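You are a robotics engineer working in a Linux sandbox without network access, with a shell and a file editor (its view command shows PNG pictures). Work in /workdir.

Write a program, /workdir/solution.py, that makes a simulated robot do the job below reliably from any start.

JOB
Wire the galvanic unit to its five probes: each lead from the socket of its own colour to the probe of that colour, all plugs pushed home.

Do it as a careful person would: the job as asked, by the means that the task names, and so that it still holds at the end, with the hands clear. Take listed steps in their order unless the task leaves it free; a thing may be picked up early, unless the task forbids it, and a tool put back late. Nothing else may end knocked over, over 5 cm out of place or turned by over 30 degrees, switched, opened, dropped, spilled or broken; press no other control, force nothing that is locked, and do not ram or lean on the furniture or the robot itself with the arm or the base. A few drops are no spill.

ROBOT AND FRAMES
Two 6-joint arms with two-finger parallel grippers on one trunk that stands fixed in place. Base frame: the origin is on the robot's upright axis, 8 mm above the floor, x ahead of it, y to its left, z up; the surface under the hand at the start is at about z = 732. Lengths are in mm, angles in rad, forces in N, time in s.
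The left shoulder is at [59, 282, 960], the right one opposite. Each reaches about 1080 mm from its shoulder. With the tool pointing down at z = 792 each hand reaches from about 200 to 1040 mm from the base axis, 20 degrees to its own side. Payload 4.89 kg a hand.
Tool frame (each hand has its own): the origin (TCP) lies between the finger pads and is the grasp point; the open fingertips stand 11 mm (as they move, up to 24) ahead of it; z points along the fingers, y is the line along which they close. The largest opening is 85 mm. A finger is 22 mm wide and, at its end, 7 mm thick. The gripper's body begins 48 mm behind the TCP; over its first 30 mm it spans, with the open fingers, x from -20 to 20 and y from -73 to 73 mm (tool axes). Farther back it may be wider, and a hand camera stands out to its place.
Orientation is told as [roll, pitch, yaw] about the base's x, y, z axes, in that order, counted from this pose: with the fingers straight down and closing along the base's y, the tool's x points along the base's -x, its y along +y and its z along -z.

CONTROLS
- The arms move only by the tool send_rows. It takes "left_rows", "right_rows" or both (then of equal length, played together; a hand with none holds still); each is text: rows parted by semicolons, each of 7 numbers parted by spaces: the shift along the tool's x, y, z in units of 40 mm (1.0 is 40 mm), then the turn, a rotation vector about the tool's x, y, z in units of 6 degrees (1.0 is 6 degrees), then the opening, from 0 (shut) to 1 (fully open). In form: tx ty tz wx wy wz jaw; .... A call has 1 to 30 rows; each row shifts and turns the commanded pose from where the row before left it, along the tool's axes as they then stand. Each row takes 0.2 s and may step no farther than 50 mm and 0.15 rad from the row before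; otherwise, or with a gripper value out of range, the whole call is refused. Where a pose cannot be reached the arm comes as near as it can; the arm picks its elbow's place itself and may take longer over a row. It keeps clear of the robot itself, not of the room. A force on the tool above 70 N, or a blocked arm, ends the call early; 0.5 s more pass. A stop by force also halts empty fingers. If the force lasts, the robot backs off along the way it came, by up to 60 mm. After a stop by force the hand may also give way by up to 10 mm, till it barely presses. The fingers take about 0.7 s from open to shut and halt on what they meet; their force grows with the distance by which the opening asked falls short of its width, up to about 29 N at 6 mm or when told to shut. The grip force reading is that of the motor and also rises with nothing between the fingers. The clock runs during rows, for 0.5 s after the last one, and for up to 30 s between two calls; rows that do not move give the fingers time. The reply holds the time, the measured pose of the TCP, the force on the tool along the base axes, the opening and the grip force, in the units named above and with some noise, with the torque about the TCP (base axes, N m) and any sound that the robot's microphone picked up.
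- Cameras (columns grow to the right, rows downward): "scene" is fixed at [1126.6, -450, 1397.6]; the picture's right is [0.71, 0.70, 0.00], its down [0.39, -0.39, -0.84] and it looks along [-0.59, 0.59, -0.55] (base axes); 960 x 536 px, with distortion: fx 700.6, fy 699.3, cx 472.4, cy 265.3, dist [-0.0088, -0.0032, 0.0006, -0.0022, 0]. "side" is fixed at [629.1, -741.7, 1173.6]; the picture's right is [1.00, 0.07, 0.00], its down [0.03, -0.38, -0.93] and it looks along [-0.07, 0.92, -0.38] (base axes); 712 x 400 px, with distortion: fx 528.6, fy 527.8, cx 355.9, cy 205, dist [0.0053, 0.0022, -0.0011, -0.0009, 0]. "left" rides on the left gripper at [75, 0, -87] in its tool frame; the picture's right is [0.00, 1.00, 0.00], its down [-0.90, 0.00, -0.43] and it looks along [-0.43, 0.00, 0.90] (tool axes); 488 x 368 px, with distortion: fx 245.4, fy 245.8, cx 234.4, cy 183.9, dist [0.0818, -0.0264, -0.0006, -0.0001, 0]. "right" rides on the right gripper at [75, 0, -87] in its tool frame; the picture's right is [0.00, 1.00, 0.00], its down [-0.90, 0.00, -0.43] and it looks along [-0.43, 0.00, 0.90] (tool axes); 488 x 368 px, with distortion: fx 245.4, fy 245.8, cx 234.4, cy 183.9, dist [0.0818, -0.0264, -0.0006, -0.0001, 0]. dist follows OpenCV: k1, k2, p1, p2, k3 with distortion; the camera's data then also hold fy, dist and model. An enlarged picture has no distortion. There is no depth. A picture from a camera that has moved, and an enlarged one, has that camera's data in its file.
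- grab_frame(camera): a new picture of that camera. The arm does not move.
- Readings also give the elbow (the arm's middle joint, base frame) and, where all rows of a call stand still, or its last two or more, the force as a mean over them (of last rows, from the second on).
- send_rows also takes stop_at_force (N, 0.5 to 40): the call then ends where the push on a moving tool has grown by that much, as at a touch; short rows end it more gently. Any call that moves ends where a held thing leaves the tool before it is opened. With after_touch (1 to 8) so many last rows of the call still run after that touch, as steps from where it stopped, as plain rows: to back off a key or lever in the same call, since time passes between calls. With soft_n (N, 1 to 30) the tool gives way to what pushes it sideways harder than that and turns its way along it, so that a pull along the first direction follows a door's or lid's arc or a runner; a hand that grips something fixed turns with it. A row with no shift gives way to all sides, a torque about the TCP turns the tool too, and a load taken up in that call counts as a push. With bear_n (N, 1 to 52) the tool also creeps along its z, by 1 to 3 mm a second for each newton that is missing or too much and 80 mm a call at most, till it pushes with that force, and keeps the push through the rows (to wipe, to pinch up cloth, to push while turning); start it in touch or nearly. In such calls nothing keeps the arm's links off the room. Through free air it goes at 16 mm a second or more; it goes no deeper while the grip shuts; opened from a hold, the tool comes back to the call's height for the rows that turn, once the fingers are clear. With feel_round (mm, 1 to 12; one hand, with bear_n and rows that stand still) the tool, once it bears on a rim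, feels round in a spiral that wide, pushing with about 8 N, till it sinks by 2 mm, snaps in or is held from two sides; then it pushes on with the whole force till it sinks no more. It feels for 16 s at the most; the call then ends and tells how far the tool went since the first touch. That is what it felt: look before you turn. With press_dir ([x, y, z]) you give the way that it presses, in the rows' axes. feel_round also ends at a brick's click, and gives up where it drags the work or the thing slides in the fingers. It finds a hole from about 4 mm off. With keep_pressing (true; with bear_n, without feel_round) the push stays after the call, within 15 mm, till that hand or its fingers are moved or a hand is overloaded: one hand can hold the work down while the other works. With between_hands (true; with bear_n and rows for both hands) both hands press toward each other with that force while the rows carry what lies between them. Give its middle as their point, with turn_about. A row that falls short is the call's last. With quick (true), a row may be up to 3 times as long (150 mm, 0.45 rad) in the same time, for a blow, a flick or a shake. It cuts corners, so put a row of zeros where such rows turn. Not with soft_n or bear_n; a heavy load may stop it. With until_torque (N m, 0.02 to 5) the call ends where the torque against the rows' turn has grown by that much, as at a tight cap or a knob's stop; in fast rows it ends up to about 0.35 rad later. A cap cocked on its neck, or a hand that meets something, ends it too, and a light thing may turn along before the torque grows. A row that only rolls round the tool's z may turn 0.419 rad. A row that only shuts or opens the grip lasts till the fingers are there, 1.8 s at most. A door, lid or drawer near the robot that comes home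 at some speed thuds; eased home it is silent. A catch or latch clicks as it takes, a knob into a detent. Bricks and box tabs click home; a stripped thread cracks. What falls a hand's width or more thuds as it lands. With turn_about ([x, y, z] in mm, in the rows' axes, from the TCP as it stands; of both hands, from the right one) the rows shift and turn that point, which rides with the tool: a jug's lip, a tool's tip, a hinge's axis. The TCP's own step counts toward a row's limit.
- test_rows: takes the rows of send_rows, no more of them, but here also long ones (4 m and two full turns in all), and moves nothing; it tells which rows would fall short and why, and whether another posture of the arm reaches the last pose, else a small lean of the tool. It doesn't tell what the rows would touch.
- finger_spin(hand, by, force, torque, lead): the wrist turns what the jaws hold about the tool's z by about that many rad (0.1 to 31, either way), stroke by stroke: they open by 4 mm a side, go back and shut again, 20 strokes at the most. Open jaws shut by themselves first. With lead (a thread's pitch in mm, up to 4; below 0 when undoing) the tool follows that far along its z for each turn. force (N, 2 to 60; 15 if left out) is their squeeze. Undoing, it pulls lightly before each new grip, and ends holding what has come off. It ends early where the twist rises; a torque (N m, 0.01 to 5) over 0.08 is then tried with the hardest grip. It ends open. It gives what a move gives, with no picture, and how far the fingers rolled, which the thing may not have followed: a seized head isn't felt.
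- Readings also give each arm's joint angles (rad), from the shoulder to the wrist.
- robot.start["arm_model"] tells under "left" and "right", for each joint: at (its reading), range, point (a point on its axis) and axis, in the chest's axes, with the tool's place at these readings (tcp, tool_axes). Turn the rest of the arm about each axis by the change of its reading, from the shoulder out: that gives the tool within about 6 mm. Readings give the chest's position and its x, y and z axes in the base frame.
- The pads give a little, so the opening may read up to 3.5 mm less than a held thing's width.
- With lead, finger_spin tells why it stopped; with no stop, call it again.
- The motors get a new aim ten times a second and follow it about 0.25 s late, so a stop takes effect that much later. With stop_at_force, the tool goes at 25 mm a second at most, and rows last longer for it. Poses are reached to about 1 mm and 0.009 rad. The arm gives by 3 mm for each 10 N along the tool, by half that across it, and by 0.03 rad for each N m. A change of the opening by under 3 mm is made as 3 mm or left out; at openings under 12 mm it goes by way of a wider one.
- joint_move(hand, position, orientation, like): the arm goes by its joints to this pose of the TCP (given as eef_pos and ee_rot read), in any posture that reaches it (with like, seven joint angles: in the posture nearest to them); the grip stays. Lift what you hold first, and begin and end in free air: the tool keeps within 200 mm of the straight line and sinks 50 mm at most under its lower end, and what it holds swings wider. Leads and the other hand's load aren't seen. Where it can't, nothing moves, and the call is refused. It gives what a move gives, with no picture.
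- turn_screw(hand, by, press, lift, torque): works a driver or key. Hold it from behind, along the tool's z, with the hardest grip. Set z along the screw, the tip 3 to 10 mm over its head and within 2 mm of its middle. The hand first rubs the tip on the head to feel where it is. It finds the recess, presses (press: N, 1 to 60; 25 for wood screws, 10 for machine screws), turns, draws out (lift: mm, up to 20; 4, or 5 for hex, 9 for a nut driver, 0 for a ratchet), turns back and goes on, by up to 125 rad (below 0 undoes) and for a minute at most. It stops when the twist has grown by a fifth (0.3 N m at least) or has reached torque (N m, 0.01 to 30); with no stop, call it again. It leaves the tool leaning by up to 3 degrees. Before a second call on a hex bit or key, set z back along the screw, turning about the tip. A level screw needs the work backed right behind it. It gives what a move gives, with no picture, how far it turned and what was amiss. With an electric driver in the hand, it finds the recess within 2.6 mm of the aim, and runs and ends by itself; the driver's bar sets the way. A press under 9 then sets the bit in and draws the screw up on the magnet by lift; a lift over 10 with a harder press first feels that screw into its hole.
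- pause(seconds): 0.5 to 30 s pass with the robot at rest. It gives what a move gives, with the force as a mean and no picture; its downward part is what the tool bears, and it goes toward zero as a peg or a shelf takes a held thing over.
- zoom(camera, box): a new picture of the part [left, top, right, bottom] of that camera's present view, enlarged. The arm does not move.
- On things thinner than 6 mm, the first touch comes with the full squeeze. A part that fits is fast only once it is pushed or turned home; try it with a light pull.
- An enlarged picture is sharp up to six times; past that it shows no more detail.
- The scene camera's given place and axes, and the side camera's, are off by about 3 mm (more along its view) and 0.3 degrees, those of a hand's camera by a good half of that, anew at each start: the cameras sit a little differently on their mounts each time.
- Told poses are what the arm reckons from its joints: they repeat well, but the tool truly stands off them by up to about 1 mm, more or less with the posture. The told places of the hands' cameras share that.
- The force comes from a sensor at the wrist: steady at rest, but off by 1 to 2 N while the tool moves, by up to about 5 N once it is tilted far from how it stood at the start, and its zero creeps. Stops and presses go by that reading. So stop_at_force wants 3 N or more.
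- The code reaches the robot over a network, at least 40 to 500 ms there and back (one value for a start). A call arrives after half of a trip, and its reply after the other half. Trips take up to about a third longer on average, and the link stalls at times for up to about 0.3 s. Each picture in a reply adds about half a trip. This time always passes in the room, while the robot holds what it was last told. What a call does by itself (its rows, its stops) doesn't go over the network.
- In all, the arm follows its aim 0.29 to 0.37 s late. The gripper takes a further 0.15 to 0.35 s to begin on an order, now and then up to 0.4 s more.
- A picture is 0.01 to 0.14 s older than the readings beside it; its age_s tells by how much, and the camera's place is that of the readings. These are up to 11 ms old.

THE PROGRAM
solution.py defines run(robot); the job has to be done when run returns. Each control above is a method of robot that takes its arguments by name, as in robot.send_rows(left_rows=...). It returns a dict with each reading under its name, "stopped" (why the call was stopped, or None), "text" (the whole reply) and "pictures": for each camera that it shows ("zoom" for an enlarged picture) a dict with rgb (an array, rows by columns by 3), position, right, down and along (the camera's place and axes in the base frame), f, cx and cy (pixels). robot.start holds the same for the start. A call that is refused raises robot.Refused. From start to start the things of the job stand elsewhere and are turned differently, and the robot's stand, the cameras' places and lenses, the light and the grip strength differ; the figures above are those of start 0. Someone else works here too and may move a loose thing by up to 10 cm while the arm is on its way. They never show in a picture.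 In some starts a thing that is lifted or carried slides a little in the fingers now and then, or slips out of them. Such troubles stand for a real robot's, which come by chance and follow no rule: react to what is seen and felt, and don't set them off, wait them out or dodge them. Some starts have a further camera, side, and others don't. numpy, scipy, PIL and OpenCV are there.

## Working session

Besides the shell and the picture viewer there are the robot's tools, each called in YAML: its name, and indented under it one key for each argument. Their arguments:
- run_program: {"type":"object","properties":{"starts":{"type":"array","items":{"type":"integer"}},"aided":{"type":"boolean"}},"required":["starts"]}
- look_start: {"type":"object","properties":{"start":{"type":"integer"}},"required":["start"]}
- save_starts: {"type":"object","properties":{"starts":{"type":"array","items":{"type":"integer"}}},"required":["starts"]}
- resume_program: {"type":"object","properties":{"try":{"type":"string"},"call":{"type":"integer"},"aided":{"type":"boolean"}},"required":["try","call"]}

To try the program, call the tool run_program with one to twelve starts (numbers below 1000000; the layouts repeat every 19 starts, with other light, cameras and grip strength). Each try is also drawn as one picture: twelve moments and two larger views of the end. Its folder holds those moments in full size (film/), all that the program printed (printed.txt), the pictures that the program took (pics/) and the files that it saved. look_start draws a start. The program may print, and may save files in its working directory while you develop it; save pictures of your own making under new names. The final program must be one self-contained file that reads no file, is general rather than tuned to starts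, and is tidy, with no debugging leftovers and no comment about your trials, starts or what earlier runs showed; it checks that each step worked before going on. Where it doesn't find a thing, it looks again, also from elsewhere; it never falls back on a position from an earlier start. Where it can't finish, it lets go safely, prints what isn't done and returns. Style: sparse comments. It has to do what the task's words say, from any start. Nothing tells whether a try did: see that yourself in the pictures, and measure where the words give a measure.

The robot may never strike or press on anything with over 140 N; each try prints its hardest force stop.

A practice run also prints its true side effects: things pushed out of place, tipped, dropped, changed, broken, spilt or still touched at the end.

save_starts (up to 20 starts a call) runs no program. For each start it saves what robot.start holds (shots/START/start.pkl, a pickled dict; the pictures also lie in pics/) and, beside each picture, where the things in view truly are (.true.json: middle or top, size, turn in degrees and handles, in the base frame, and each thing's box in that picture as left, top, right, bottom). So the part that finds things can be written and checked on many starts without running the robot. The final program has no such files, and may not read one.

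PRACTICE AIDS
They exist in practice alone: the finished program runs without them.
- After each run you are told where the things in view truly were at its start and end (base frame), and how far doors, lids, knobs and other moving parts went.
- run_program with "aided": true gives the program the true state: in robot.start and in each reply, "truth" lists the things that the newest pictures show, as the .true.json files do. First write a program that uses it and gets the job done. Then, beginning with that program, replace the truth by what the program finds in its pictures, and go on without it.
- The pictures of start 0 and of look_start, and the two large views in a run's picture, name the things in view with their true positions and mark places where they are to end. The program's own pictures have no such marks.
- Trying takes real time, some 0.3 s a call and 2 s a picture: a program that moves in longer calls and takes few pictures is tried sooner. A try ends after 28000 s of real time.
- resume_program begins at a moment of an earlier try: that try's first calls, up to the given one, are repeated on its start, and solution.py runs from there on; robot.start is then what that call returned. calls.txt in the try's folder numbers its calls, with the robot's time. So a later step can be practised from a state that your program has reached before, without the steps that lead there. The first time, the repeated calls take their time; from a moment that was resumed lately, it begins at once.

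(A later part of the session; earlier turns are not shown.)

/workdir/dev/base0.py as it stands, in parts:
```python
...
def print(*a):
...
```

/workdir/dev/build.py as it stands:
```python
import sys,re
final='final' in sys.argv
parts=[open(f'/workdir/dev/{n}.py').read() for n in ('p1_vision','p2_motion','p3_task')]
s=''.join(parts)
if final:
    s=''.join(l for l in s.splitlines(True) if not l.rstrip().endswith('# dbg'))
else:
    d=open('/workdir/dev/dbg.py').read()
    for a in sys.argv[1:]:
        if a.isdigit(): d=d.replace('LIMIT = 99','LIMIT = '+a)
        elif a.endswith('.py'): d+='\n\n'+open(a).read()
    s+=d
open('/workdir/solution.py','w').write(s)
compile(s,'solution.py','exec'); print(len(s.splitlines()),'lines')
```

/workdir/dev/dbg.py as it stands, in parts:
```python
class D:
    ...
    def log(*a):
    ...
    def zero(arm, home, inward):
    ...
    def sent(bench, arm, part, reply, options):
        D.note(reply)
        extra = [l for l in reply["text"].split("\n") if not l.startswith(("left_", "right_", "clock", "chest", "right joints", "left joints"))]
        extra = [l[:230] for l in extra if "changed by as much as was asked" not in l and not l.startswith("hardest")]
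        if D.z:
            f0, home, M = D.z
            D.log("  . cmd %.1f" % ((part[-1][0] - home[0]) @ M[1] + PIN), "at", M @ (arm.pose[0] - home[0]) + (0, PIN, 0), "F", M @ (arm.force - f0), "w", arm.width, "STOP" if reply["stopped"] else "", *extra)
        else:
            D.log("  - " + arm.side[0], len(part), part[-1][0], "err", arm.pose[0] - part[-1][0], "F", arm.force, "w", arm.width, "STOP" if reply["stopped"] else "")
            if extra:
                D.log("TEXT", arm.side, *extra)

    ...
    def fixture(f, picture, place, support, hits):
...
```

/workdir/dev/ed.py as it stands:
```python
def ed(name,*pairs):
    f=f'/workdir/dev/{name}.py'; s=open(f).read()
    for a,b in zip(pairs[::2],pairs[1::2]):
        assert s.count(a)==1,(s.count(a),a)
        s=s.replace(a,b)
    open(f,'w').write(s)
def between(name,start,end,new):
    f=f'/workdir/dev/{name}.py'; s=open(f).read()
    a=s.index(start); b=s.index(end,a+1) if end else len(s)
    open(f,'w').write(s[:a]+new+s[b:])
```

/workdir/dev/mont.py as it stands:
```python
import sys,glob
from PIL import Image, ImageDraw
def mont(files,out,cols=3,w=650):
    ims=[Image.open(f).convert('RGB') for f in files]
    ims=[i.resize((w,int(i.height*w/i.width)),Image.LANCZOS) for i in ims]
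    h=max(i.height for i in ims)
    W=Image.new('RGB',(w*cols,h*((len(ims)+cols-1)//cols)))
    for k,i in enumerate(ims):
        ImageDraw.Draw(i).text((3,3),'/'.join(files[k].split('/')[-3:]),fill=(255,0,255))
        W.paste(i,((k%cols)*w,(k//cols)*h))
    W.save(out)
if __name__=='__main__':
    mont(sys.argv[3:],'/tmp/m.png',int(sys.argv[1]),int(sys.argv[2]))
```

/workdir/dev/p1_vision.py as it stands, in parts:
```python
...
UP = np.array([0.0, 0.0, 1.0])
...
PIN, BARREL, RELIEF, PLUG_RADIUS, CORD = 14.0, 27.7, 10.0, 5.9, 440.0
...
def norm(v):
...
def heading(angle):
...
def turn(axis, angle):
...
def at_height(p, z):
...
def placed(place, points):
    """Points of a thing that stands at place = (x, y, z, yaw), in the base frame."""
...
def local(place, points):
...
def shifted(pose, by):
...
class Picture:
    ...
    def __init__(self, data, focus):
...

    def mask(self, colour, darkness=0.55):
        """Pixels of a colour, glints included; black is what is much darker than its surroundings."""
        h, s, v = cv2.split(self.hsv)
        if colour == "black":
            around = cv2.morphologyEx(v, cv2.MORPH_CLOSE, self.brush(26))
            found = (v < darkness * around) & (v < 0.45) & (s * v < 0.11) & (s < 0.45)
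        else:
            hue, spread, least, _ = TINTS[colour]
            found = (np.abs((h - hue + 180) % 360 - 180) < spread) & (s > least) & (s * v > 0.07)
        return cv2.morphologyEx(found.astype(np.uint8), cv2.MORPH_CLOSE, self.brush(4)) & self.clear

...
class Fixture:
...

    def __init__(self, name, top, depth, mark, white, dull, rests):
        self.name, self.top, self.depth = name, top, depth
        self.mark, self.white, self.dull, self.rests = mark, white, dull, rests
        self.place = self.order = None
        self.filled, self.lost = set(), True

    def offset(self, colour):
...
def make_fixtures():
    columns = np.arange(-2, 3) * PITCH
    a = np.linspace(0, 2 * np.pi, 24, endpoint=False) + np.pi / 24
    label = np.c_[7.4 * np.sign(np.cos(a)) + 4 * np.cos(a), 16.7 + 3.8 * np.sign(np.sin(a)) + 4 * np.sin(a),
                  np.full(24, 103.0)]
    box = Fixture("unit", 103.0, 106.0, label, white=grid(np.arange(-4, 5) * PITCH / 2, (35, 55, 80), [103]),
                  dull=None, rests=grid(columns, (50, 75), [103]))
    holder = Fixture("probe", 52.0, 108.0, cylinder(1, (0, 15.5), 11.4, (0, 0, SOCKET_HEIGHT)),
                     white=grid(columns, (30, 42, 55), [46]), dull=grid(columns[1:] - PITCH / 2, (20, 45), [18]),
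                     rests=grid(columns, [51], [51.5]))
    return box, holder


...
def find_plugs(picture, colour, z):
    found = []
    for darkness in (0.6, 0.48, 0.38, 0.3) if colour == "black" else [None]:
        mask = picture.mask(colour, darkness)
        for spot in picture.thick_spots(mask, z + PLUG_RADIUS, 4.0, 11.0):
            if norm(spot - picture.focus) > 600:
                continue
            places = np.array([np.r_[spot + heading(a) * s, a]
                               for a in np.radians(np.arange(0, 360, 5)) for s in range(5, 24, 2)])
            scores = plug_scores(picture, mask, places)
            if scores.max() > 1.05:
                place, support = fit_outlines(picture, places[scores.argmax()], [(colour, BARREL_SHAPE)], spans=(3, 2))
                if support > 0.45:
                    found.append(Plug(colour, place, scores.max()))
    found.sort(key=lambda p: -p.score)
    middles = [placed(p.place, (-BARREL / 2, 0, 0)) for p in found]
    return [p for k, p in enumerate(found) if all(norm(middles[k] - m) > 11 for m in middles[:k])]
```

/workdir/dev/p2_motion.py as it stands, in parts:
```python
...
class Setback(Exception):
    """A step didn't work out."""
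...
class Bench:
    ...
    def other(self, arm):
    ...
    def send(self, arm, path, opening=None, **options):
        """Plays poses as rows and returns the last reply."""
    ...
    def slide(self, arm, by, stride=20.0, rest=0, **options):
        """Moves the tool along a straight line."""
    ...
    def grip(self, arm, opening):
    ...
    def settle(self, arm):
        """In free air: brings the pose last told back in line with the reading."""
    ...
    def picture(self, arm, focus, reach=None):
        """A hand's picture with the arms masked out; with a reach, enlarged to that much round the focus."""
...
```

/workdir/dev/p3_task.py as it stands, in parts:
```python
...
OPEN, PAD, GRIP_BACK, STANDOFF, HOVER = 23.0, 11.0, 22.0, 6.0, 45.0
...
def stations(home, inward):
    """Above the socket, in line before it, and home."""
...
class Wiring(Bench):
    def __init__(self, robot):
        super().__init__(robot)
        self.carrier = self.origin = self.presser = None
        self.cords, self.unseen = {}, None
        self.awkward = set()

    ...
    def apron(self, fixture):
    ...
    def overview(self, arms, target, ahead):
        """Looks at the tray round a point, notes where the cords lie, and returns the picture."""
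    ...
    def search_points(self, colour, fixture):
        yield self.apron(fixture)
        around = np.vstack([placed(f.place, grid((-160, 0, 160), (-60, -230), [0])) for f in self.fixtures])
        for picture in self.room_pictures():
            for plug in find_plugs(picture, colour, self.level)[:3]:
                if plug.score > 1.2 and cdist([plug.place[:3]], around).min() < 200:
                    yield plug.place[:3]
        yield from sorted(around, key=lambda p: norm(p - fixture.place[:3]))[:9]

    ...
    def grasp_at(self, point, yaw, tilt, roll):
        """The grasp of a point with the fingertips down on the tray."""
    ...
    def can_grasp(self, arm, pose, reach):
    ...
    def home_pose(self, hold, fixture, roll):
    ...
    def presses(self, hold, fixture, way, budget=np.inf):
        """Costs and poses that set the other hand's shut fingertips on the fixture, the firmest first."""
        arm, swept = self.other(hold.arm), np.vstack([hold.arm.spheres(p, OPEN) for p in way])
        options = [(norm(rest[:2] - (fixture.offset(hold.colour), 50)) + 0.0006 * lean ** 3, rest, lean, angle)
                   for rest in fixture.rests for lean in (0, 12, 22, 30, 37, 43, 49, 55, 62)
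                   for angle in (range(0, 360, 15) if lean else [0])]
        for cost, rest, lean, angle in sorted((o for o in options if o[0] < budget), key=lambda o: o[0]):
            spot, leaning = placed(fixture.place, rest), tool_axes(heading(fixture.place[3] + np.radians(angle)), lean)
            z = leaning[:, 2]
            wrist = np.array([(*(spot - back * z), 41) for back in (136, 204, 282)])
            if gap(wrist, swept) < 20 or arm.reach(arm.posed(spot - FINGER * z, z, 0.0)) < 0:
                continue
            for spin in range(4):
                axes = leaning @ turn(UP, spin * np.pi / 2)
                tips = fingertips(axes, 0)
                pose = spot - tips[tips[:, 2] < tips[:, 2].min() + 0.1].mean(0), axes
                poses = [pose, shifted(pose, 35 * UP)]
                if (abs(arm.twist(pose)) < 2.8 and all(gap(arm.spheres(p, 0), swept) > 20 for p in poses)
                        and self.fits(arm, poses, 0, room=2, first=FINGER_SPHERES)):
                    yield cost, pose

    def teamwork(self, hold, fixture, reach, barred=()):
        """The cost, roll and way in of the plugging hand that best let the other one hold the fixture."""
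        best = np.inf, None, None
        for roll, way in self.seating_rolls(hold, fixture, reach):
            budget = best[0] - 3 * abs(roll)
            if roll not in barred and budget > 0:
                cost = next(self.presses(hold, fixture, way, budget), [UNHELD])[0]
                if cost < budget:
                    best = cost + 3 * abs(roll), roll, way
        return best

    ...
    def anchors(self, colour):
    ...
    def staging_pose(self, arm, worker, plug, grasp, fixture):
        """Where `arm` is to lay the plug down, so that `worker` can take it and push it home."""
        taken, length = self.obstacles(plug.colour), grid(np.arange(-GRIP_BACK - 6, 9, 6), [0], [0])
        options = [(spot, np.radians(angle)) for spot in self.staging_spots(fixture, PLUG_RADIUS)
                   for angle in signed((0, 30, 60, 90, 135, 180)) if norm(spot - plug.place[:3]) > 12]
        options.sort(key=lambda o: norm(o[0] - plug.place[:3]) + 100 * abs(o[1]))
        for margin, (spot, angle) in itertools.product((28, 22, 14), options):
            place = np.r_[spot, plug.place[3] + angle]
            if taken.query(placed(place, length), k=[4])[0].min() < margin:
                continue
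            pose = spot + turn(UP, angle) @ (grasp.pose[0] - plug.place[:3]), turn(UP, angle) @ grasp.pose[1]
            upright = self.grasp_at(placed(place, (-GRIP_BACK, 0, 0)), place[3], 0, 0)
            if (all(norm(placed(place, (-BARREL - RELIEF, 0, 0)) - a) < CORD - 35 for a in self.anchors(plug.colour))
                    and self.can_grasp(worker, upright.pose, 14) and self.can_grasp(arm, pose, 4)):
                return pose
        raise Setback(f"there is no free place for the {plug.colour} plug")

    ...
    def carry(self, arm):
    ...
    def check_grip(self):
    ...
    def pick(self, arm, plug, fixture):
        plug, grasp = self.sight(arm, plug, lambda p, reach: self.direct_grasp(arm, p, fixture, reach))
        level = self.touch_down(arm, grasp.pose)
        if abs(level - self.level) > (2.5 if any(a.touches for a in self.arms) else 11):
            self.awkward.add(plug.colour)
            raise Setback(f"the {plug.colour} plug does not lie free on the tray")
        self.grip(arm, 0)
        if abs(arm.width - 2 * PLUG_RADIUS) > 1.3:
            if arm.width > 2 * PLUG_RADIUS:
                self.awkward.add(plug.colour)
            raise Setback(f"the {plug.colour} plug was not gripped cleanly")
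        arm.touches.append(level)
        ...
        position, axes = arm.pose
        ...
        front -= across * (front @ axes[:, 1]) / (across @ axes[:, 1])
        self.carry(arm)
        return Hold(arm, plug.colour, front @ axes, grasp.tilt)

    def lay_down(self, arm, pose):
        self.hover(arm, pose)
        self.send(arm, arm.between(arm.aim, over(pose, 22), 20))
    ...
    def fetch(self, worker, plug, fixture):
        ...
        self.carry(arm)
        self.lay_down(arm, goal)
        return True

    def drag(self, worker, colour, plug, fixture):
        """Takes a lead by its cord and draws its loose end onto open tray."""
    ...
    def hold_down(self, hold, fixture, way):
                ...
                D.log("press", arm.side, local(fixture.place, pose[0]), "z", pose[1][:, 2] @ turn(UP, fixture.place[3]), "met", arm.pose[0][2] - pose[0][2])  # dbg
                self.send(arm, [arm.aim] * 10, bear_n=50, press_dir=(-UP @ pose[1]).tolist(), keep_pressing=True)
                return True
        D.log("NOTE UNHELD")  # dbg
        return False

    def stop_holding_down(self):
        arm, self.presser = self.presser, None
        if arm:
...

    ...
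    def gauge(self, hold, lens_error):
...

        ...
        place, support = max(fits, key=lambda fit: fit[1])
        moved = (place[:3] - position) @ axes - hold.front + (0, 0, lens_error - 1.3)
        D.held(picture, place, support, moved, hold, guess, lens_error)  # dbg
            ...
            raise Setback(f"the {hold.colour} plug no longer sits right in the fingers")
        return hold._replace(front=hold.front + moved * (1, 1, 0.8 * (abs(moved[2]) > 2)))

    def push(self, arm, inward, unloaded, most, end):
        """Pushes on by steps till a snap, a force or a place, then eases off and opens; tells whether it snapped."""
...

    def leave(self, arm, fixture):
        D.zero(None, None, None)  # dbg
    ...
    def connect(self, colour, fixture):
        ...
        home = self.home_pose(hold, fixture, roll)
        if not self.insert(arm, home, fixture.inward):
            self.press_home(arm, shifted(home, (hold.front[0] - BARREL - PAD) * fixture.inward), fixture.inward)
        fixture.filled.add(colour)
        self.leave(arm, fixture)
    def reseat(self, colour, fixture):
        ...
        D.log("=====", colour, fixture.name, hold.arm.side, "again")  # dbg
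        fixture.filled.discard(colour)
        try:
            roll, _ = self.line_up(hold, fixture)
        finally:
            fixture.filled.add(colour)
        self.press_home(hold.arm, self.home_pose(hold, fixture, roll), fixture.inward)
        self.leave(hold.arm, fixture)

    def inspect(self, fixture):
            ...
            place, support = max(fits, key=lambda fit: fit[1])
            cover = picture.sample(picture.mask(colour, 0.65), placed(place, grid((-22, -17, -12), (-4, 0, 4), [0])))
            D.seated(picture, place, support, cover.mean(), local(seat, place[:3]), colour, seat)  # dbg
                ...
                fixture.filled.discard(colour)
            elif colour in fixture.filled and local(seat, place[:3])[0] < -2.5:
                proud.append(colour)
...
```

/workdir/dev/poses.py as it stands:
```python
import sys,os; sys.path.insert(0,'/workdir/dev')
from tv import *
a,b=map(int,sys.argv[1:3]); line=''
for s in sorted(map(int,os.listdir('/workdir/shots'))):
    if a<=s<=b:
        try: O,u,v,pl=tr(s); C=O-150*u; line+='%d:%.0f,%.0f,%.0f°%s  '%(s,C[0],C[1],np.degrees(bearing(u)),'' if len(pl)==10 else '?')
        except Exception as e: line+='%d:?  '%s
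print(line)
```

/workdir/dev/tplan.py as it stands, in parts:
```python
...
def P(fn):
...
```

save_starts:
  starts: [60,61,62,63,64,65,66,67,68,69,70,71,72,73,74,75,76,77,78,79]

```text
shots/60: start.pkl, pics/000_scene.true.json, pics/000_right.true.json, pics/000_left.true.json, pics/000_side.true.json
shots/61: start.pkl, pics/000_scene.true.json, pics/000_right.true.json, pics/000_left.true.json, pics/000_side.true.json
shots/62: start.pkl, pics/000_scene.true.json, pics/000_right.true.json, pics/000_left.true.json, pics/000_side.true.json
shots/63: start.pkl, pics/000_scene.true.json, pics/000_right.true.json, pics/000_left.true.json, pics/000_side.true.json
shots/64: start.pkl, pics/000_scene.true.json, pics/000_right.true.json, pics/000_left.true.json, pics/000_side.true.json
shots/65: start.pkl, pics/000_scene.true.json, pics/000_right.true.json, pics/000_left.true.json, pics/000_side.true.json
shots/66: start.pkl, pics/000_scene.true.json, pics/000_right.true.json, pics/000_left.true.json, pics/000_side.true.json
shots/67: start.pkl, pics/000_scene.true.json, pics/000_right.true.json, pics/000_left.true.json, pics/000_side.true.json
shots/68: start.pkl, pics/000_scene.true.json, pics/000_right.true.json, pics/000_left.true.json, pics/000_side.true.json
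shots/69: start.pkl, pics/000_scene.true.json, pics/000_right.true.json, pics/000_left.true.json, pics/000_side.true.json
shots/70: start.pkl, pics/000_scene.true.json, pics/000_right.true.json, pics/000_left.true.json, pics/000_side.true.json
shots/71: start.pkl, pics/000_scene.true.json, pics/000_right.true.json, pics/000_left.true.json, pics/000_side.true.json
shots/72: start.pkl, pics/000_scene.true.json, pics/000_right.true.json, pics/000_left.true.json, pics/000_side.true.json
shots/73: start.pkl, pics/000_scene.true.json, pics/000_right.true.json, pics/000_left.true.json, pics/000_side.true.json
shots/74: start.pkl, pics/000_scene.true.json, pics/000_right.true.json, pics/000_left.true.json, pics/000_side.true.json
shots/75: start.pkl, pics/000_scene.true.json, pics/000_right.true.json, pics/000_left.true.json, pics/000_side.true.json
shots/76: start.pkl, pics/000_scene.true.json, pics/000_right.true.json, pics/000_left.true.json, pics/000_side.true.json
shots/77: start.pkl, pics/000_scene.true.json, pics/000_right.true.json, pics/000_left.true.json, pics/000_side.true.json
shots/78: start.pkl, pics/000_scene.true.json, pics/000_right.true.json, pics/000_left.true.json, pics/000_side.true.json
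shots/79: start.pkl, pics/000_scene.true.json, pics/000_right.true.json, pics/000_left.true.json, pics/000_side.true.json
```

save_starts:
  starts: [80,81,82,83,84,85,86,87,88,89,90,91,92,93,94,95,96,97,98,99]

```text
shots/80: start.pkl, pics/000_scene.true.json, pics/000_right.true.json, pics/000_left.true.json, pics/000_side.true.json
shots/81: start.pkl, pics/000_scene.true.json, pics/000_right.true.json, pics/000_left.true.json, pics/000_side.true.json
shots/82: start.pkl, pics/000_scene.true.json, pics/000_right.true.json, pics/000_left.true.json, pics/000_side.true.json
shots/83: start.pkl, pics/000_scene.true.json, pics/000_right.true.json, pics/000_left.true.json, pics/000_side.true.json
shots/84: start.pkl, pics/000_scene.true.json, pics/000_right.true.json, pics/000_left.true.json, pics/000_side.true.json
shots/85: start.pkl, pics/000_scene.true.json, pics/000_right.true.json, pics/000_left.true.json, pics/000_side.true.json
shots/86: start.pkl, pics/000_scene.true.json, pics/000_right.true.json, pics/000_left.true.json, pics/000_side.true.json
shots/87: start.pkl, pics/000_scene.true.json, pics/000_right.true.json, pics/000_left.true.json, pics/000_side.true.json
shots/88: start.pkl, pics/000_scene.true.json, pics/000_right.true.json, pics/000_left.true.json, pics/000_side.true.json
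shots/89: start.pkl, pics/000_scene.true.json, pics/000_right.true.json, pics/000_left.true.json, pics/000_side.true.json
shots/90: start.pkl, pics/000_scene.true.json, pics/000_right.true.json, pics/000_left.true.json, pics/000_side.true.json
shots/91: start.pkl, pics/000_scene.true.json, pics/000_right.true.json, pics/000_left.true.json, pics/000_side.true.json
shots/92: start.pkl, pics/000_scene.true.json, pics/000_right.true.json, pics/000_left.true.json, pics/000_side.true.json
shots/93: start.pkl, pics/000_scene.true.json, pics/000_right.true.json, pics/000_left.true.json, pics/000_side.true.json
shots/94: start.pkl, pics/000_scene.true.json, pics/000_right.true.json, pics/000_left.true.json, pics/000_side.true.json
shots/95: start.pkl, pics/000_scene.true.json, pics/000_right.true.json, pics/000_left.true.json, pics/000_side.true.json
shots/96: start.pkl, pics/000_scene.true.json, pics/000_right.true.json, pics/000_left.true.json, pics/000_side.true.json
shots/97: start.pkl, pics/000_scene.true.json, pics/000_right.true.json, pics/000_left.true.json, pics/000_side.true.json
shots/98: start.pkl, pics/000_scene.true.json, pics/000_right.true.json, pics/000_left.true.json, pics/000_side.true.json
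shots/99: start.pkl, pics/000_scene.true.json, pics/000_right.true.json, pics/000_left.true.json, pics/000_side.true.json
```

```bash
cd /workdir; python3 dev/poses.py 60 99; cd runs/010_start27; python3 ../../dev/mont.py 3 488 d055_overview.jpg d064_overview.jpg d066_hover.jpg d072_overview.jpg d096_overview.jpg d098_hover.jpg d099_hover.jpg d117_overview.jpg d120_probe.jpg
```

```text
60:641,91,45°  61:600,203,45°  62:612,114,48°  63:578,104,43°  64:647,156,52°  65:683,156,43°  66:626,24,41°  67:585,216,46°  68:597,118,42°  69:684,70,50°  70:607,115,51°  71:435,466,87°  72:616,-123,127°  73:675,93,51°  74:632,204,53°  75:621,183,49°  76:600,146,44°  77:618,105,46°  78:673,-74,138°  79:641,91,45°  80:600,203,45°  81:612,114,48°  82:578,104,43°  83:647,156,52°  84:683,156,43°  85:426,460,86°  86:585,216,46°  87:597,118,42°  88:684,70,50°  89:607,115,51°  90:637,23,42°  91:616,-123,127°  92:675,93,51°  93:632,204,53°  94:621,183,49°  95:600,146,44°  96:618,105,46°  97:673,-74,138°  98:641,91,45°  99:600,203,45°  
```

View /tmp/m.png

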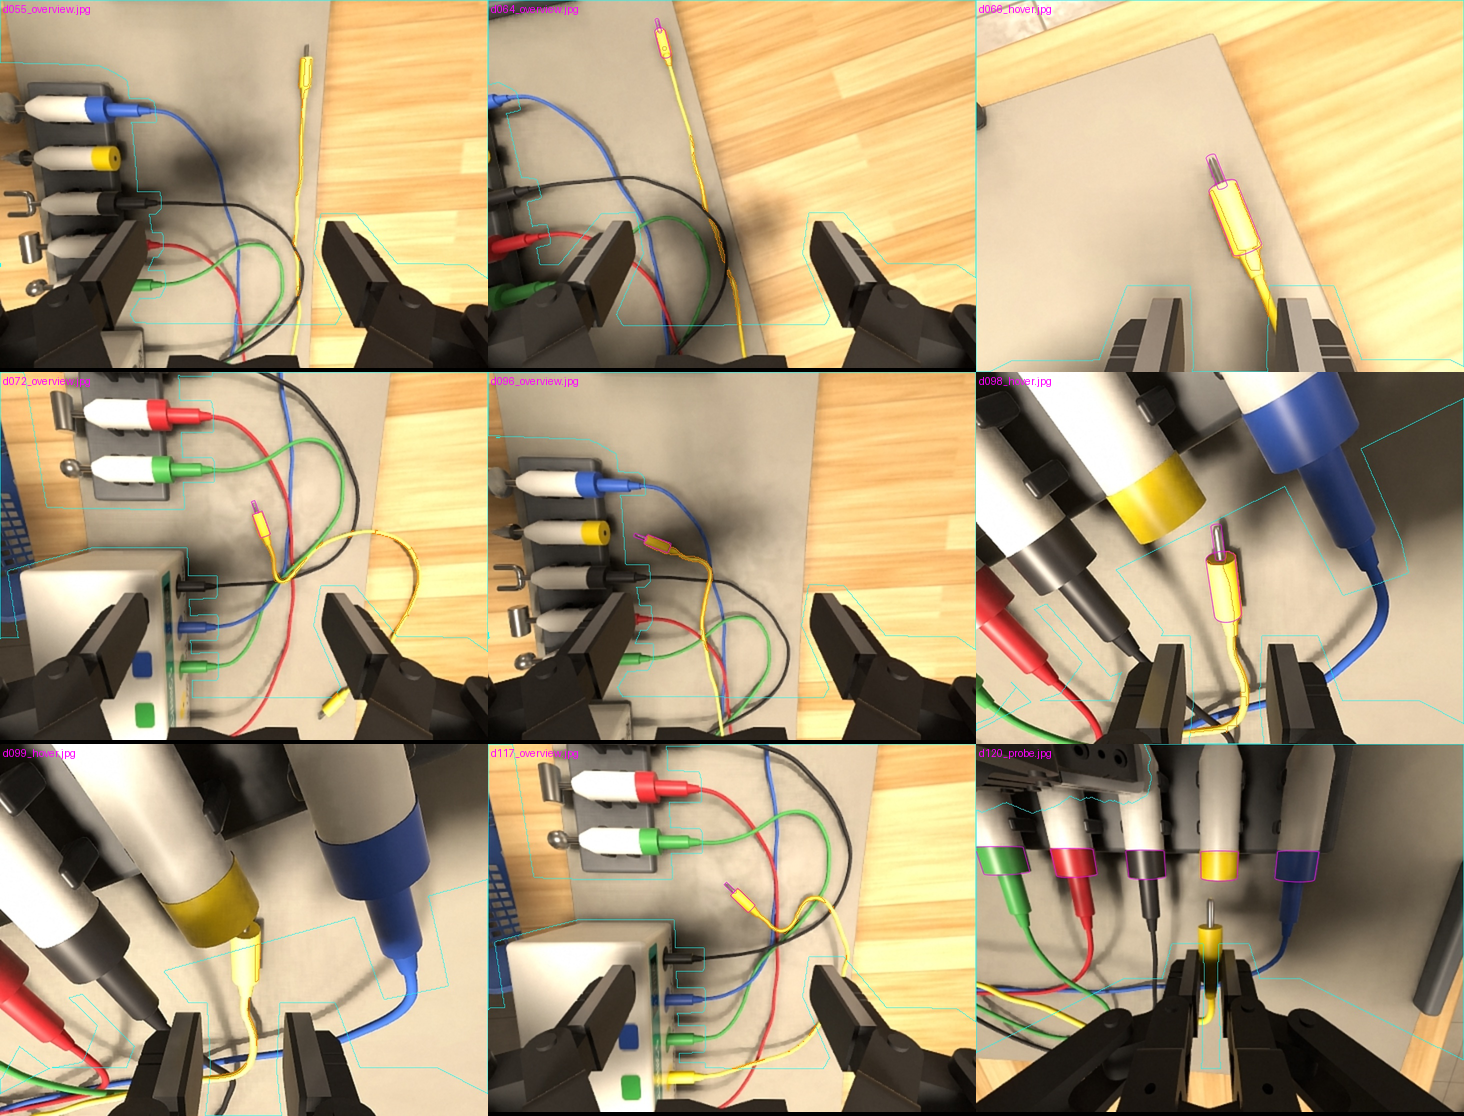

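```bash
cd /workdir/dev; python3 - <<'E'
from ed import *
ed('p1_vision','''    def mask(self, colour, darkness=0.55):''','''    def mask(self, colour, leeway=1.0):''',
'(v < darkness * around)','(v < 0.55 * leeway * around)',
'''            found = (np.abs((h - hue + 180) % 360 - 180) < spread) & (s > least) & (s * v > 0.07)
''','''            off = np.abs((h - hue + 180) % 360 - 180)
            found = ((off < spread) & (s > least) | (off < spread / leeway) & (s > least / leeway)) & (s * v > 0.07)
''','''    for darkness in (0.6, 0.48, 0.38, 0.3) if colour == "black" else [None]:
        mask = picture.mask(colour, darkness)
''','''    for leeway in (1.1, 0.87, 0.7, 0.55) if colour == "black" else (1.0, 1.6, 2.5):
        mask = picture.mask(colour, leeway)
''','self.filled, self.lost = set(), True','self.filled, self.latched, self.lost = set(), set(), True')
ed('p3_task','picture.mask(colour, 0.65)','picture.mask(colour, 1.2 if colour == "black" else 2.0)',
'''local(seat, place[:3])[0] < -2.5:''','''local(seat, place[:3])[0] < -1.0:''',
'''        self.cords, self.unseen = {}, None
''','''        self.cords, self.unseen, self.laid = {}, None, {}
''','''        yield self.apron(fixture)
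''','''        if colour in self.laid:
            yield self.laid.pop(colour)
        yield self.apron(fixture)
''','''        self.carry(arm)
        self.lay_down(arm, goal)
        return True
''','''        self.carry(arm)
        self.lay_down(arm, goal)
        self.laid[plug.colour] = at_height(goal[0], self.level)
        return True
''','''                self.lay_down(arm, goal)
                return
''','''                self.lay_down(arm, goal)
                self.laid[colour] = at_height(goal[0], self.level)
                return
''','[(norm(rest[:2] - (fixture.offset(hold.colour), 50)) +','[(1.5 * norm(rest[:2] - (fixture.offset(hold.colour), 55)) +',
'''                self.send(arm, [arm.aim] * 10, bear_n=50, press_dir=(-UP @ pose[1]).tolist(), keep_pressing=True)
                return True
''','''                self.bear_down(fixture)
                return True
''','''    def stop_holding_down(self):''','''    def bear_down(self, fixture):
        arm = self.presser
        if arm and arm.force[2] < 20:
            self.send(arm, [arm.aim] * 10, bear_n=fixture.press, press_dir=(-UP @ arm.aim[1]).tolist(), keep_pressing=True)

    def stop_holding_down(self):''',
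'''lens_error - 1.3)''','''lens_error - 0.7)''','0.8 * (abs(moved[2]) > 2)','0.7 * (abs(moved[2]) > 3)')
ed('p1_vision','def __init__(self, name, top, depth, mark,','def __init__(self, name, top, depth, press, mark,','self.name, self.top, self.depth = name, top, depth','self.name, self.top, self.depth, self.press = name, top, depth, press','103.0, 106.0, label','103.0, 106.0, 40, label','52.0, 108.0, cyl','52.0, 108.0, 48, cyl')
between('p3_task','        options.sort(key=lambda o: norm(o[0] - plug','        raise Setback(f"there is no free place','''        margins = [taken.query(placed(np.r_[spot, plug.place[3] + angle], length), k=[4])[0].min() for spot, angle in options]
        costs = [norm(spot - plug.place[:3]) + 100 * abs(angle) + 1.5 * max(29 - margin, 0) ** 2
                 for (spot, angle), margin in zip(options, margins)]
        for spot, angle in (options[k] for k in np.argsort(costs)):
            place = np.r_[spot, plug.place[3] + angle]
            pose = spot + turn(UP, angle) @ (grasp.pose[0] - plug.place[:3]), turn(UP, angle) @ grasp.pose[1]
            later = (self.grasp_at(placed(place, (-GRIP_BACK, 0, 0)), place[3], tilt, 0) for tilt in (0, 8))
            if (all(norm(placed(place, (-BARREL - RELIEF, 0, 0)) - a) < CORD - 35 for a in self.anchors(plug.colour))
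                    and any(self.can_grasp(worker, g.pose, 14) for g in later) and self.can_grasp(arm, pose, 4)):
                return pose
''')
between('p3_task','    def push(self','    def leave','''    def push(self, arm, fixture, unloaded, most, end):
        """Pushes on by steps, giving way to side forces, till a snap, a force or a place; then eases off and opens."""
        inward, self.snapped = fixture.inward, False

        def force():
            return (unloaded - arm.force) @ inward

        def step(length):
            self.bear_down(fixture)
            aside = arm.force - unloaded + force() * inward
            aside -= np.clip(aside, -0.8, 0.8)
            length *= 1.0 if norm(aside) < 3 or self.snapped else 0.4
            self.slide(arm, length * inward + np.clip(0.3 * aside, -1.5, 1.5), stride=1.5, rest=3)

        for _ in range(24):
            if self.snapped or force() > most or (end - arm.pose[0]) @ inward < 0:
                break
            step(2.2)
        if self.snapped:
            step(2.6)
        for _ in range(3):
            if force() > 6:
                strain = arm.pose[0] - arm.aim[0]
                self.slide(arm, strain * (force() - 3) / force() * 0.85, stride=2.5, rest=3)
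        self.carrier = None
        self.grip(arm, OPEN)
        return self.snapped

    def insert(self, arm, fixture, home):
        """Feels the pin into its socket and pushes as hard as the grip allows; tells whether it snapped home."""
        inward, across = fixture.inward, heading(fixture.place[3])
        hover, ready, _ = stations(home, inward)
        self.settle(arm)
        self.send(arm, arm.between(arm.aim, ready, 20) + [ready] * 3)
        unloaded, astray = arm.force, ready[0] - arm.pose[0]
        D.zero(arm, home, inward)  # dbg
        for aside, rise in ((0, 0), (0, -2.2), (0, 2.2), (0, -4.4), (0, 4.4), (2.2, 0), (-2.2, 0), (0, 6.6)):
            self.check_grip()
            start = shifted(ready, 0.6 * astray + aside * across + rise * UP)
            path = [shifted(start, s * inward) for s in (0, 2, *np.arange(3.5, STANDOFF + 7, 1.1))]
            self.send(arm, path + path[-1:] * 3, stop_at_force=6)
            if PIN + (arm.pose[0] - home[0]) @ inward > 4.6:
                return self.push(arm, fixture, unloaded, 18.5, home[0] + 3 * inward)
            D.log("MISS")  # dbg
            self.send(arm, arm.between(arm.aim, start, 4) + [start])
        self.slide(arm, -5 * inward)
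        self.slide(arm, hover[0] - ready[0])
        raise Setback("the pin did not find its socket")

    def press_home(self, arm, fixture, end, most=54):
        """Takes a plug that is part way in behind its barrel and pushes against that; tells whether it snapped."""
        for back in (9, 13):
            start = shifted(end, -back * fixture.inward)
            self.settle(arm)
            self.send(arm, arm.between(arm.aim, start, 12) + [start] * 3)
            unloaded = arm.force
            D.log("NOTE BEHIND")  # dbg
            D.zero(arm, end, fixture.inward)  # dbg
            self.grip(arm, 0)
            if arm.width > 1.2 and (arm.width < 1.6 * PLUG_RADIUS or back == 13):
                return self.push(arm, fixture, unloaded, most, end[0] + 10 * fixture.inward)
            self.grip(arm, OPEN)
        self.leave(arm, fixture)
        raise Setback("the plug did not stay in its socket")

''')
ed('p3_task','''        if not self.insert(arm, home, fixture.inward):
            self.press_home(arm, shifted(home, (hold.front[0] - BARREL - PAD) * fixture.inward), fixture.inward)
''','''        behind = shifted(home, (hold.front[0] - BARREL - PAD) * fixture.inward)
        if self.insert(arm, fixture, home) or self.press_home(arm, fixture, behind):
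            fixture.latched.add(colour)
''','''        self.press_home(hold.arm, self.home_pose(hold, fixture, roll), fixture.inward)
''','''        if self.press_home(hold.arm, fixture, self.home_pose(hold, fixture, roll), 30 if colour in fixture.latched else 54):
            fixture.latched.add(colour)
''','''                fixture.filled.discard(colour)
            elif''','''                fixture.filled.discard(colour)
                fixture.latched.discard(colour)
            elif''')
ed('dbg','''"w", arm.width, "STOP" if reply["stopped"] else "", *extra)''','''"w", arm.width, "P", M @ bench.other(arm).force, "STOP" if reply["stopped"] else "", *extra)''','''not l.startswith("hardest")''','''not l.startswith(("hardest", "stops so"))''')
E
cd ..; python3 dev/build.py; cat > /tmp/tv4.py <<'E'
import sys,glob; sys.path.insert(0,'/workdir/dev')
from tplan import *
for d in sys.argv[1:]:
  line=d[-3:]; T=0
  for fn in sorted(glob.glob(d+'/d*overview.pkl')+glob.glob(d+'/d*hover.pkl')):
    p,i=P(fn); t0=time.time(); ps=find_plugs(p,i['colour'],i['level']); T=max(T,time.time()-t0)
    if 'overview' in fn: ps=[q for q in ps if norm(q.place[:3]-p.focus)<240]
    if len(ps)!=len(i['plugs']) or i['colour']=='yellow': line+=' %s%s:%d>%s'%(fn.split('/')[-1][1:5],i['colour'][0],len(i['plugs']),','.join('%.2f'%q.score for q in ps))
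  print(line,'%.1fs'%T)
E
python3 /tmp/tv4.py runs/010_*; python3 dev/tplan.py 52 72 8
```

```text
1504 lines
t20 054oy:1>1.50 055hy:1>1.50 060oy:1>1.50 061hy:1>1.44 0.1s
t21 055oy:1>1.50 056hy:1>1.50 061oy:1>1.50 062hy:1>1.50 0.1s
t27 055oy:0>1.50 057oy:0> 059oy:0> 061oy:0>1.50 063oy:0> 064oy:1>1.50 066hy:1>1.50 068oy:0>1.23 070oy:0>1.50 072oy:1>1.50 073hy:1>1.50 078oy:1>1.50 079hy:1>1.50 096oy:1>1.50 098hy:1>1.50 099hy:0> 102oy:1>1.50 104hy:1>1.50 105hy:1>1.50 107oy:0>1.49 109oy:1>1.50 111hy:1>1.50 113oy:0>1.31 115oy:0>1.50 117oy:1>1.50 118hy:1>1.50 0.2s
t28 054oy:1>1.50 055hy:1>1.50 060oy:1>1.50 061hy:1>1.50 063oy:1>1.33 064hy:1>1.50 0.1s
t31 059oy:1>1.50 060hy:1>1.50 065oy:1>1.50 067hy:1>1.50 068hy:0>1.50 071oy:1>1.50 073hy:1>1.50 075oy:1>1.50 076hy:1>1.50 0.3s
t34 053oy:1>1.50 054hy:1>1.50 059oy:1>1.50 060hy:1>1.50 061hy:1>1.50 063oy:1>1.08 064hy:1>1.50 0.1s
52  greu:L5,0,l30,x-1 grep:L30,0,l37,x0 bluu:L10,0,l22,x-1 blup:L0,0,l43,x-3 redu:L30,0,l22,x0 redp:L20,0,l43,x0 blau:L30,0,l30,x0 blap:L0,0,l43,x-1 yelu:L5,0,l22,x-1 yelp:L0,0,l43,x-2 max10.3
72  greu:R-30,0,l30,x0 grep:L-20,NONE bluu:R-30,0,l30,x0 blup:L0,0,l30,x-1 redu:R-30,0,l30,x0 redp:L-20,0,l37,x0 blau:R-30,0,l30,x0 blap:L0,0,l30,x-1 yelu:R-30,0,l30,x0 yelp:L0,0,l30,x-1 max2.5
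 8  greu:R5,0,l22,x-1 grep:L20,0,l37,x0 bluu:R5,0,l22,x-1 blup:L0,0,l43,x-1 redu:R-5,0,l22,x1 redp:L20,0,l37,x0 blau:R5,0,l22,x-1 blap:L20,0,l37,x0 yelu:R5,0,l22,x-1 yelp:L5,0,l37,x-1 max2.4
```

```bash
cd /workdir/dev; python3 - <<'E'
from ed import *
ed('p3_task','''            budget = best[0] - 3 * abs(roll)
''','''            strain = abs(roll) + 0.1 * roll ** 2
            budget = best[0] - strain
''','best = cost + 3 * abs(roll), roll, way','best = cost + strain, roll, way')
E
cd ..; python3 dev/build.py; python3 dev/tplan.py 40 72 8
```

```text
1505 lines
40  greu:R-15,0,l30,x1 grep:L-15,0,l43,x0 bluu:R-10,0,l37,x1 blup:L0,0,l30,x-1 redu:R5,0,l55,x2 redp:L-15,1,l43,x0 blau:R-25,0,l30,x0 blap:L0,0,l30,x-1 yelu:R-5,0,l49,x1 yelp:L0,0,l30,x-1 max4.7
72  greu:R-10,0,l37,x1 grep:L-15,0,l43,x0 bluu:R-15,0,l22,x1 blup:L0,0,l30,x-1 redu:R-15,0,l30,x1 redp:L-15,0,l43,x0 blau:R-25,0,l30,x0 blap:L0,0,l30,x-1 yelu:R-10,0,l37,x1 yelp:L0,0,l30,x-1 max2.7
 8  greu:R5,0,l22,x-1 grep:L20,0,l37,x0 bluu:R5,0,l22,x-1 blup:L0,0,l43,x-1 redu:R-5,0,l22,x1 redp:L20,0,l37,x0 blau:R5,0,l22,x-1 blap:L15,0,l43,x0 yelu:R5,0,l22,x-1 yelp:L10,0,l30,x-1 max2.4
```

run_program:
  starts: [40,85,52,72,27]

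```text
start 40: the program ran to its end; ended at 1409 s after 873 calls; force stops 0; side effects: none; picture: runs/014_start40/film.png
truly, at the start (base frame, mm): yellow lead middle [807.0, 136.0, 752.0]; yellow plug middle [989.0, -27.0, 756.0], turned 47.0 degrees; yellow plug middle [626.0, 299.0, 756.0], turned -131.0 degrees; black lead middle [845.0, 58.0, 752.0]; black plug middle [1027.0, -104.0, 756.0], turned -109.0 degrees; black plug middle [664.0, 222.0, 756.0], turned 41.0 degrees; red lead middle [763.0, 87.0, 752.0]; red plug middle [946.0, -75.0, 756.0], turned -131.0 degrees; red plug middle [583.0, 251.0, 756.0], turned 47.0 degrees; blue lead middle [801.0, 9.0, 752.0]; blue plug middle [983.0, -154.0, 756.0], turned 47.0 degrees; blue plug middle [620.0, 172.0, 756.0], turned -131.0 degrees; green lead middle [719.0, 38.0, 752.0]; green plug middle [902.0, -124.0, 756.0], turned -109.0 degrees; green plug middle [539.0, 202.0, 756.0], turned 41.0 degrees; galvanic unit middle [785.0, -173.0, 801.0], turned 138.0 degrees
truly, at the end (base frame, mm): yellow lead middle [819.0, 156.0, 746.0]; yellow plug middle [822.0, -45.0, 756.0], turned -20.0 degrees; yellow plug middle [691.0, 343.0, 744.0], turned -150.0 degrees; black lead middle [770.0, 77.0, 763.0]; black plug middle [761.0, -65.0, 789.0], turned 141.0 degrees; black plug middle [606.0, 74.0, 790.0], turned 91.0 degrees; red lead middle [826.0, -7.0, 765.0]; red plug middle [898.0, -188.0, 790.0], turned -43.0 degrees; red plug middle [640.0, 43.0, 790.0], turned 134.0 degrees; blue lead middle [729.0, 91.0, 759.0]; blue plug middle [897.0, -77.0, 756.0], turned -143.0 degrees; blue plug middle [537.0, 136.0, 790.0], turned 123.0 degrees; green lead middle [647.0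, 119.0, 758.0]; green plug middle [784.0, 223.0, 746.0], turned -57.0 degrees; green plug middle [508.0, 239.0, 756.0], turned 25.0 degrees; probe holder middle [562.0, 25.0, 777.0], turned 138.0 degrees
the pin did not find its socket
the green plug does not lie free on the tray
the pin did not find its socket
the pin did not find its socket
the pin did not find its socket
the pin did not find its socket
the pin did not find its socket
the pin did not find its socket
the pin did not find its socket
the yellow plug does not lie free on the tray
Not done: green plug at the unit, green plug at the probe, blue plug at the probe, blue plug at the unit, red plug at the unit, red plug at the probe, black plug at the probe, black plug at the unit, yellow plug at the unit, yellow plug at the probe

start 85: the program ran to its end; ended at 1141 s after 660 calls; force stops 0; side effects: none; picture: runs/014_start85/film.png
truly, at the start (base frame, mm): yellow lead middle [674.0, 485.0, 751.0]; yellow plug middle [659.0, 241.0, 755.0], turned -4.0 degrees; yellow plug middle [690.0, 728.0, 755.0], turned 177.0 degrees; black lead middle [636.0, 407.0, 751.0]; black plug middle [622.0, 163.0, 755.0], turned -160.0 degrees; black plug middle [653.0, 650.0, 755.0], turned -10.0 degrees; red lead middle [608.0, 489.0, 751.0]; red plug middle [595.0, 245.0, 755.0], turned 177.0 degrees; red plug middle [626.0, 732.0, 755.0], turned -4.0 degrees; blue lead middle [570.0, 411.0, 751.0]; blue plug middle [555.0, 167.0, 755.0], turned -4.0 degrees; blue plug middle [586.0, 654.0, 755.0], turned 177.0 degrees; green lead middle [542.0, 493.0, 751.0]; green plug middle [528.0, 249.0, 755.0], turned -160.0 degrees; green plug middle [559.0, 736.0, 755.0], turned -10.0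 degrees; probe holder middle [434.0, 610.0, 776.0], turned 86.0 degrees
truly, at the end (base frame, mm): yellow lead middle [676.0, 485.0, 751.0]; yellow plug middle [660.0, 241.0, 755.0], turned 178.0 degrees; yellow plug middle [691.0, 728.0, 755.0], turned -173.0 degrees; black lead middle [642.0, 407.0, 751.0]; black plug middle [622.0, 164.0, 755.0], turned -110.0 degrees; black plug middle [653.0, 651.0, 755.0], turned -22.0 degrees; red lead middle [689.0, 410.0, 749.0]; red plug middle [590.0, 240.0, 755.0], turned -43.0 degrees; red plug middle [619.0, 615.0, 755.0], turned -164.0 degrees; blue lead middle [582.0, 514.0, 765.0]; blue plug middle [485.0, 354.0, 789.0], turned 90.0 degrees; blue plug middle [507.0, 699.0, 789.0], turned 80.0 degrees; green lead middle [596.0, 443.0, 767.0]; green plug middle [482.0, 308.0, 789.0], turned -98.0 degrees; green plug middle [495.0, 515.0, 789.0], turned 86.0 degrees; galvanic unit middle [418.0, 312.0, 800.0], turned 86.0 degrees
the pin did not find its socket
the pin did not find its socket
the pin did not find its socket
the pin did not find its socket
the pin did not find its socket
the pin did not find its socket
the pin did not find its socket
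the pin did not find its socket
the pin did not find its socket
the pin did not find its socket
Not done: green plug at the unit, green plug at the probe, blue plug at the probe, blue plug at the unit, red plug at the unit, red plug at the probe, black plug at the probe, black plug at the unit, yellow plug at the unit, yellow plug at the probe

start 52: the program ran to its end; ended at 1141 s after 593 calls; force stops 0; side effects: none; picture: runs/014_start52/film.png
truly, at the start (base frame, mm): yellow lead middle [682.0, 492.0, 753.0]; yellow plug middle [669.0, 248.0, 757.0], turned -4.0 degrees; yellow plug middle [697.0, 735.0, 757.0], turned 177.0 degrees; black lead middle [645.0, 414.0, 753.0]; black plug middle [632.0, 170.0, 757.0], turned -160.0 degrees; black plug middle [661.0, 657.0, 757.0], turned -10.0 degrees; red lead middle [617.0, 496.0, 753.0]; red plug middle [605.0, 252.0, 757.0], turned 177.0 degrees; red plug middle [633.0, 739.0, 757.0], turned -4.0 degrees; blue lead middle [579.0, 418.0, 754.0]; blue plug middle [565.0, 174.0, 757.0], turned -4.0 degrees; blue plug middle [594.0, 661.0, 757.0], turned 177.0 degrees; green lead middle [551.0, 499.0, 753.0]; green plug middle [538.0, 256.0, 757.0], turned -160.0 degrees; green plug middle [566.0, 743.0, 757.0], turned -10.0 degrees; galvanic unit middle [427.0, 316.0, 803.0], turned 87.0 degrees
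truly, at the end (base frame, mm): yellow lead middle [687.0, 492.0, 753.0]; yellow plug middle [670.0, 248.0, 757.0], turned -16.0 degrees; yellow plug middle [699.0, 736.0, 757.0], turned -172.0 degrees; black lead middle [644.0, 414.0, 753.0]; black plug middle [632.0, 171.0, 757.0], turned -177.0 degrees; black plug middle [661.0, 658.0, 757.0], turned -5.0 degrees; red lead middle [632.0, 494.0, 753.0]; red plug middle [604.0, 252.0, 757.0], turned -143.0 degrees; red plug middle [633.0, 737.0, 757.0], turned -32.0 degrees; blue lead middle [660.0, 480.0, 759.0]; blue plug middle [557.0, 279.0, 759.0], turned 130.0 degrees; blue plug middle [594.0, 671.0, 757.0], turned 66.0 degrees; green lead middle [616.0, 425.0, 768.0]; green plug middle [492.0, 315.0, 791.0], turned 87.0 degrees; green plug middle [504.0, 523.0, 791.0], turned 87.0 degrees; galvanic unit middle [427.0, 318.0, 803.0], turned 87.0 degrees
the pin did not find its socket
the pin did not find its socket
the pin did not find its socket
the pin did not find its socket
the pin did not find its socket
the pin did not find its socket
the pin did not find its socket
the pin did not find its socket
the pin did not find its socket
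the pin did not find its socket
Not done: green plug at the unit, green plug at the probe, blue plug at the probe, blue plug at the unit, red plug at the unit, red plug at the probe, black plug at the probe, black plug at the unit, yellow plug at the unit, yellow plug at the probe

start 72: the program ran to its end; ended at 1576 s after 795 calls; force stops 0; side effects: none; picture: runs/014_start72/film.png
truly, at the start (base frame, mm): yellow lead middle [788.0, 57.0, 748.0]; yellow plug middle [936.0, -137.0, 751.0], turned 37.0 degrees; yellow plug middle [641.0, 252.0, 751.0], turned -142.0 degrees; black lead middle [810.0, -26.0, 748.0]; black plug middle [959.0, -220.0, 751.0], turned -120.0 degrees; black plug middle [664.0, 169.0, 751.0], turned 30.0 degrees; red lead middle [735.0, 18.0, 748.0]; red plug middle [885.0, -175.0, 751.0], turned -142.0 degrees; red plug middle [590.0, 213.0, 751.0], turned 37.0 degrees; blue lead middle [757.0, -66.0, 748.0]; blue plug middle [905.0, -260.0, 751.0], turned 37.0 degrees; blue plug middle [610.0, 128.0, 751.0], turned -142.0 degrees; green lead middle [683.0, -22.0, 748.0]; green plug middle [832.0, -216.0, 751.0], turned -120.0 degrees; green plug middle [536.0, 173.0, 751.0], turned 30.0 degrees; galvanic unit middle [708.0, -242.0, 797.0], turned 127.0 degrees
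truly, at the end (base frame, mm): yellow lead middle [783.0, -26.0, 760.0]; yellow plug middle [788.0, -240.0, 785.0], turned 129.0 degrees; yellow plug middle [687.0, 193.0, 751.0], turned 39.0 degrees; black lead middle [739.0, 23.0, 760.0]; black plug middle [705.0, -131.0, 785.0], turned 128.0 degrees; black plug middle [579.0, 36.0, 785.0], turned -20.0 degrees; red lead middle [790.0, -72.0, 755.0]; red plug middle [816.0, -277.0, 785.0], turned 129.0 degrees; red plug middle [663.0, 130.0, 751.0], turned 56.0 degrees; blue lead middle [700.0, 18.0, 762.0]; blue plug middle [733.0, -167.0, 785.0], turned 129.0 degrees; blue plug middle [523.0, 109.0, 785.0], turned 119.0 degrees; green lead middle [754.0, -25.0, 764.0]; green plug middle [760.0, -204.0, 785.0], turned 128.0 degrees; green plug middle [635.0, -37.0, 785.0], turned 127.0 degrees; galvanic unit middle [709.0, -243.0, 797.0], turned 127.0 degrees
the pin did not find its socket
the pin did not find its socket
the pin did not find its socket
the pin did not find its socket
the pin did not find its socket
the pin did not find its socket
the pin did not find its socket
the pin did not find its socket
the pin did not find its socket
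the pin did not find its socket
Not done: green plug at the unit, green plug at the probe, blue plug at the probe, blue plug at the unit, red plug at the unit, red plug at the probe, black plug at the probe, black plug at the unit, yellow plug at the unit, yellow plug at the probe

start 27: the program ran to its end; ended at 1089 s after 626 calls; force stops 0; side effects: none; picture: runs/014_start27/film.png
truly, at the start (base frame, mm): yellow lead middle [879.0, 4.0, 751.0]; yellow plug middle [701.0, -163.0, 755.0], turned -48.0 degrees; yellow plug middle [1058.0, 169.0, 755.0], turned 134.0 degrees; black lead middle [798.0, -27.0, 751.0]; black plug middle [621.0, -194.0, 755.0], turned 156.0 degrees; black plug middle [978.0, 138.0, 755.0], turned -54.0 degrees; red lead middle [834.0, 52.0, 751.0]; red plug middle [657.0, -116.0, 755.0], turned 134.0 degrees; red plug middle [1015.0, 216.0, 755.0], turned -48.0 degrees; blue lead middle [753.0, 22.0, 751.0]; blue plug middle [575.0, -145.0, 755.0], turned -48.0 degrees; blue plug middle [932.0, 187.0, 755.0], turned 134.0 degrees; green lead middle [789.0, 100.0, 751.0]; green plug middle [612.0, -67.0, 755.0], turned 156.0 degrees; green plug middle [969.0, 265.0, 755.0], turned -54.0 degrees; galvanic unit middle [573.0, 54.0, 800.0], turned 43.0 degrees
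truly, at the end (base frame, mm): yellow lead middle [881.0, 3.0, 751.0]; yellow plug middle [708.0, -170.0, 755.0], turned -49.0 degrees; yellow plug middle [1059.0, 169.0, 755.0], turned 141.0 degrees; black lead middle [802.0, -31.0, 751.0]; black plug middle [621.0, -194.0, 755.0], turned -55.0 degrees; black plug middle [978.0, 138.0, 755.0], turned -161.0 degrees; red lead middle [739.0, -83.0, 758.0]; red plug middle [610.0, -130.0, 758.0], turned 34.0 degrees; red plug middle [901.0, 84.0, 755.0], turned -50.0 degrees; blue lead middle [843.0, 73.0, 768.0]; blue plug middle [664.0, -76.0, 759.0], turned 29.0 degrees; blue plug middle [905.0, 273.0, 789.0], turned -121.0 degrees; green lead middle [783.0, -1.0, 765.0]; green plug middle [619.0, 6.0, 789.0], turned 127.0 degrees; green plug middle [770.0, 148.0, 789.0], turned 43.0 degrees; galvanic unit middle [575.0, 53.0, 800.0], turned 43.0 degrees
the pin did not find its socket
the pin did not find its socket
the pin did not find its socket
the pin did not find its socket
the pin did not find its socket
the pin did not find its socket
the pin did not find its socket
the pin did not find its socket
the pin did not find its socket
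the pin did not find its socket
Not done: green plug at the unit, green plug at the probe, blue plug at the probe, blue plug at the unit, red plug at the unit, red plug at the probe, black plug at the probe, black plug at the unit, yellow plug at the unit, yellow plug at the probe
```

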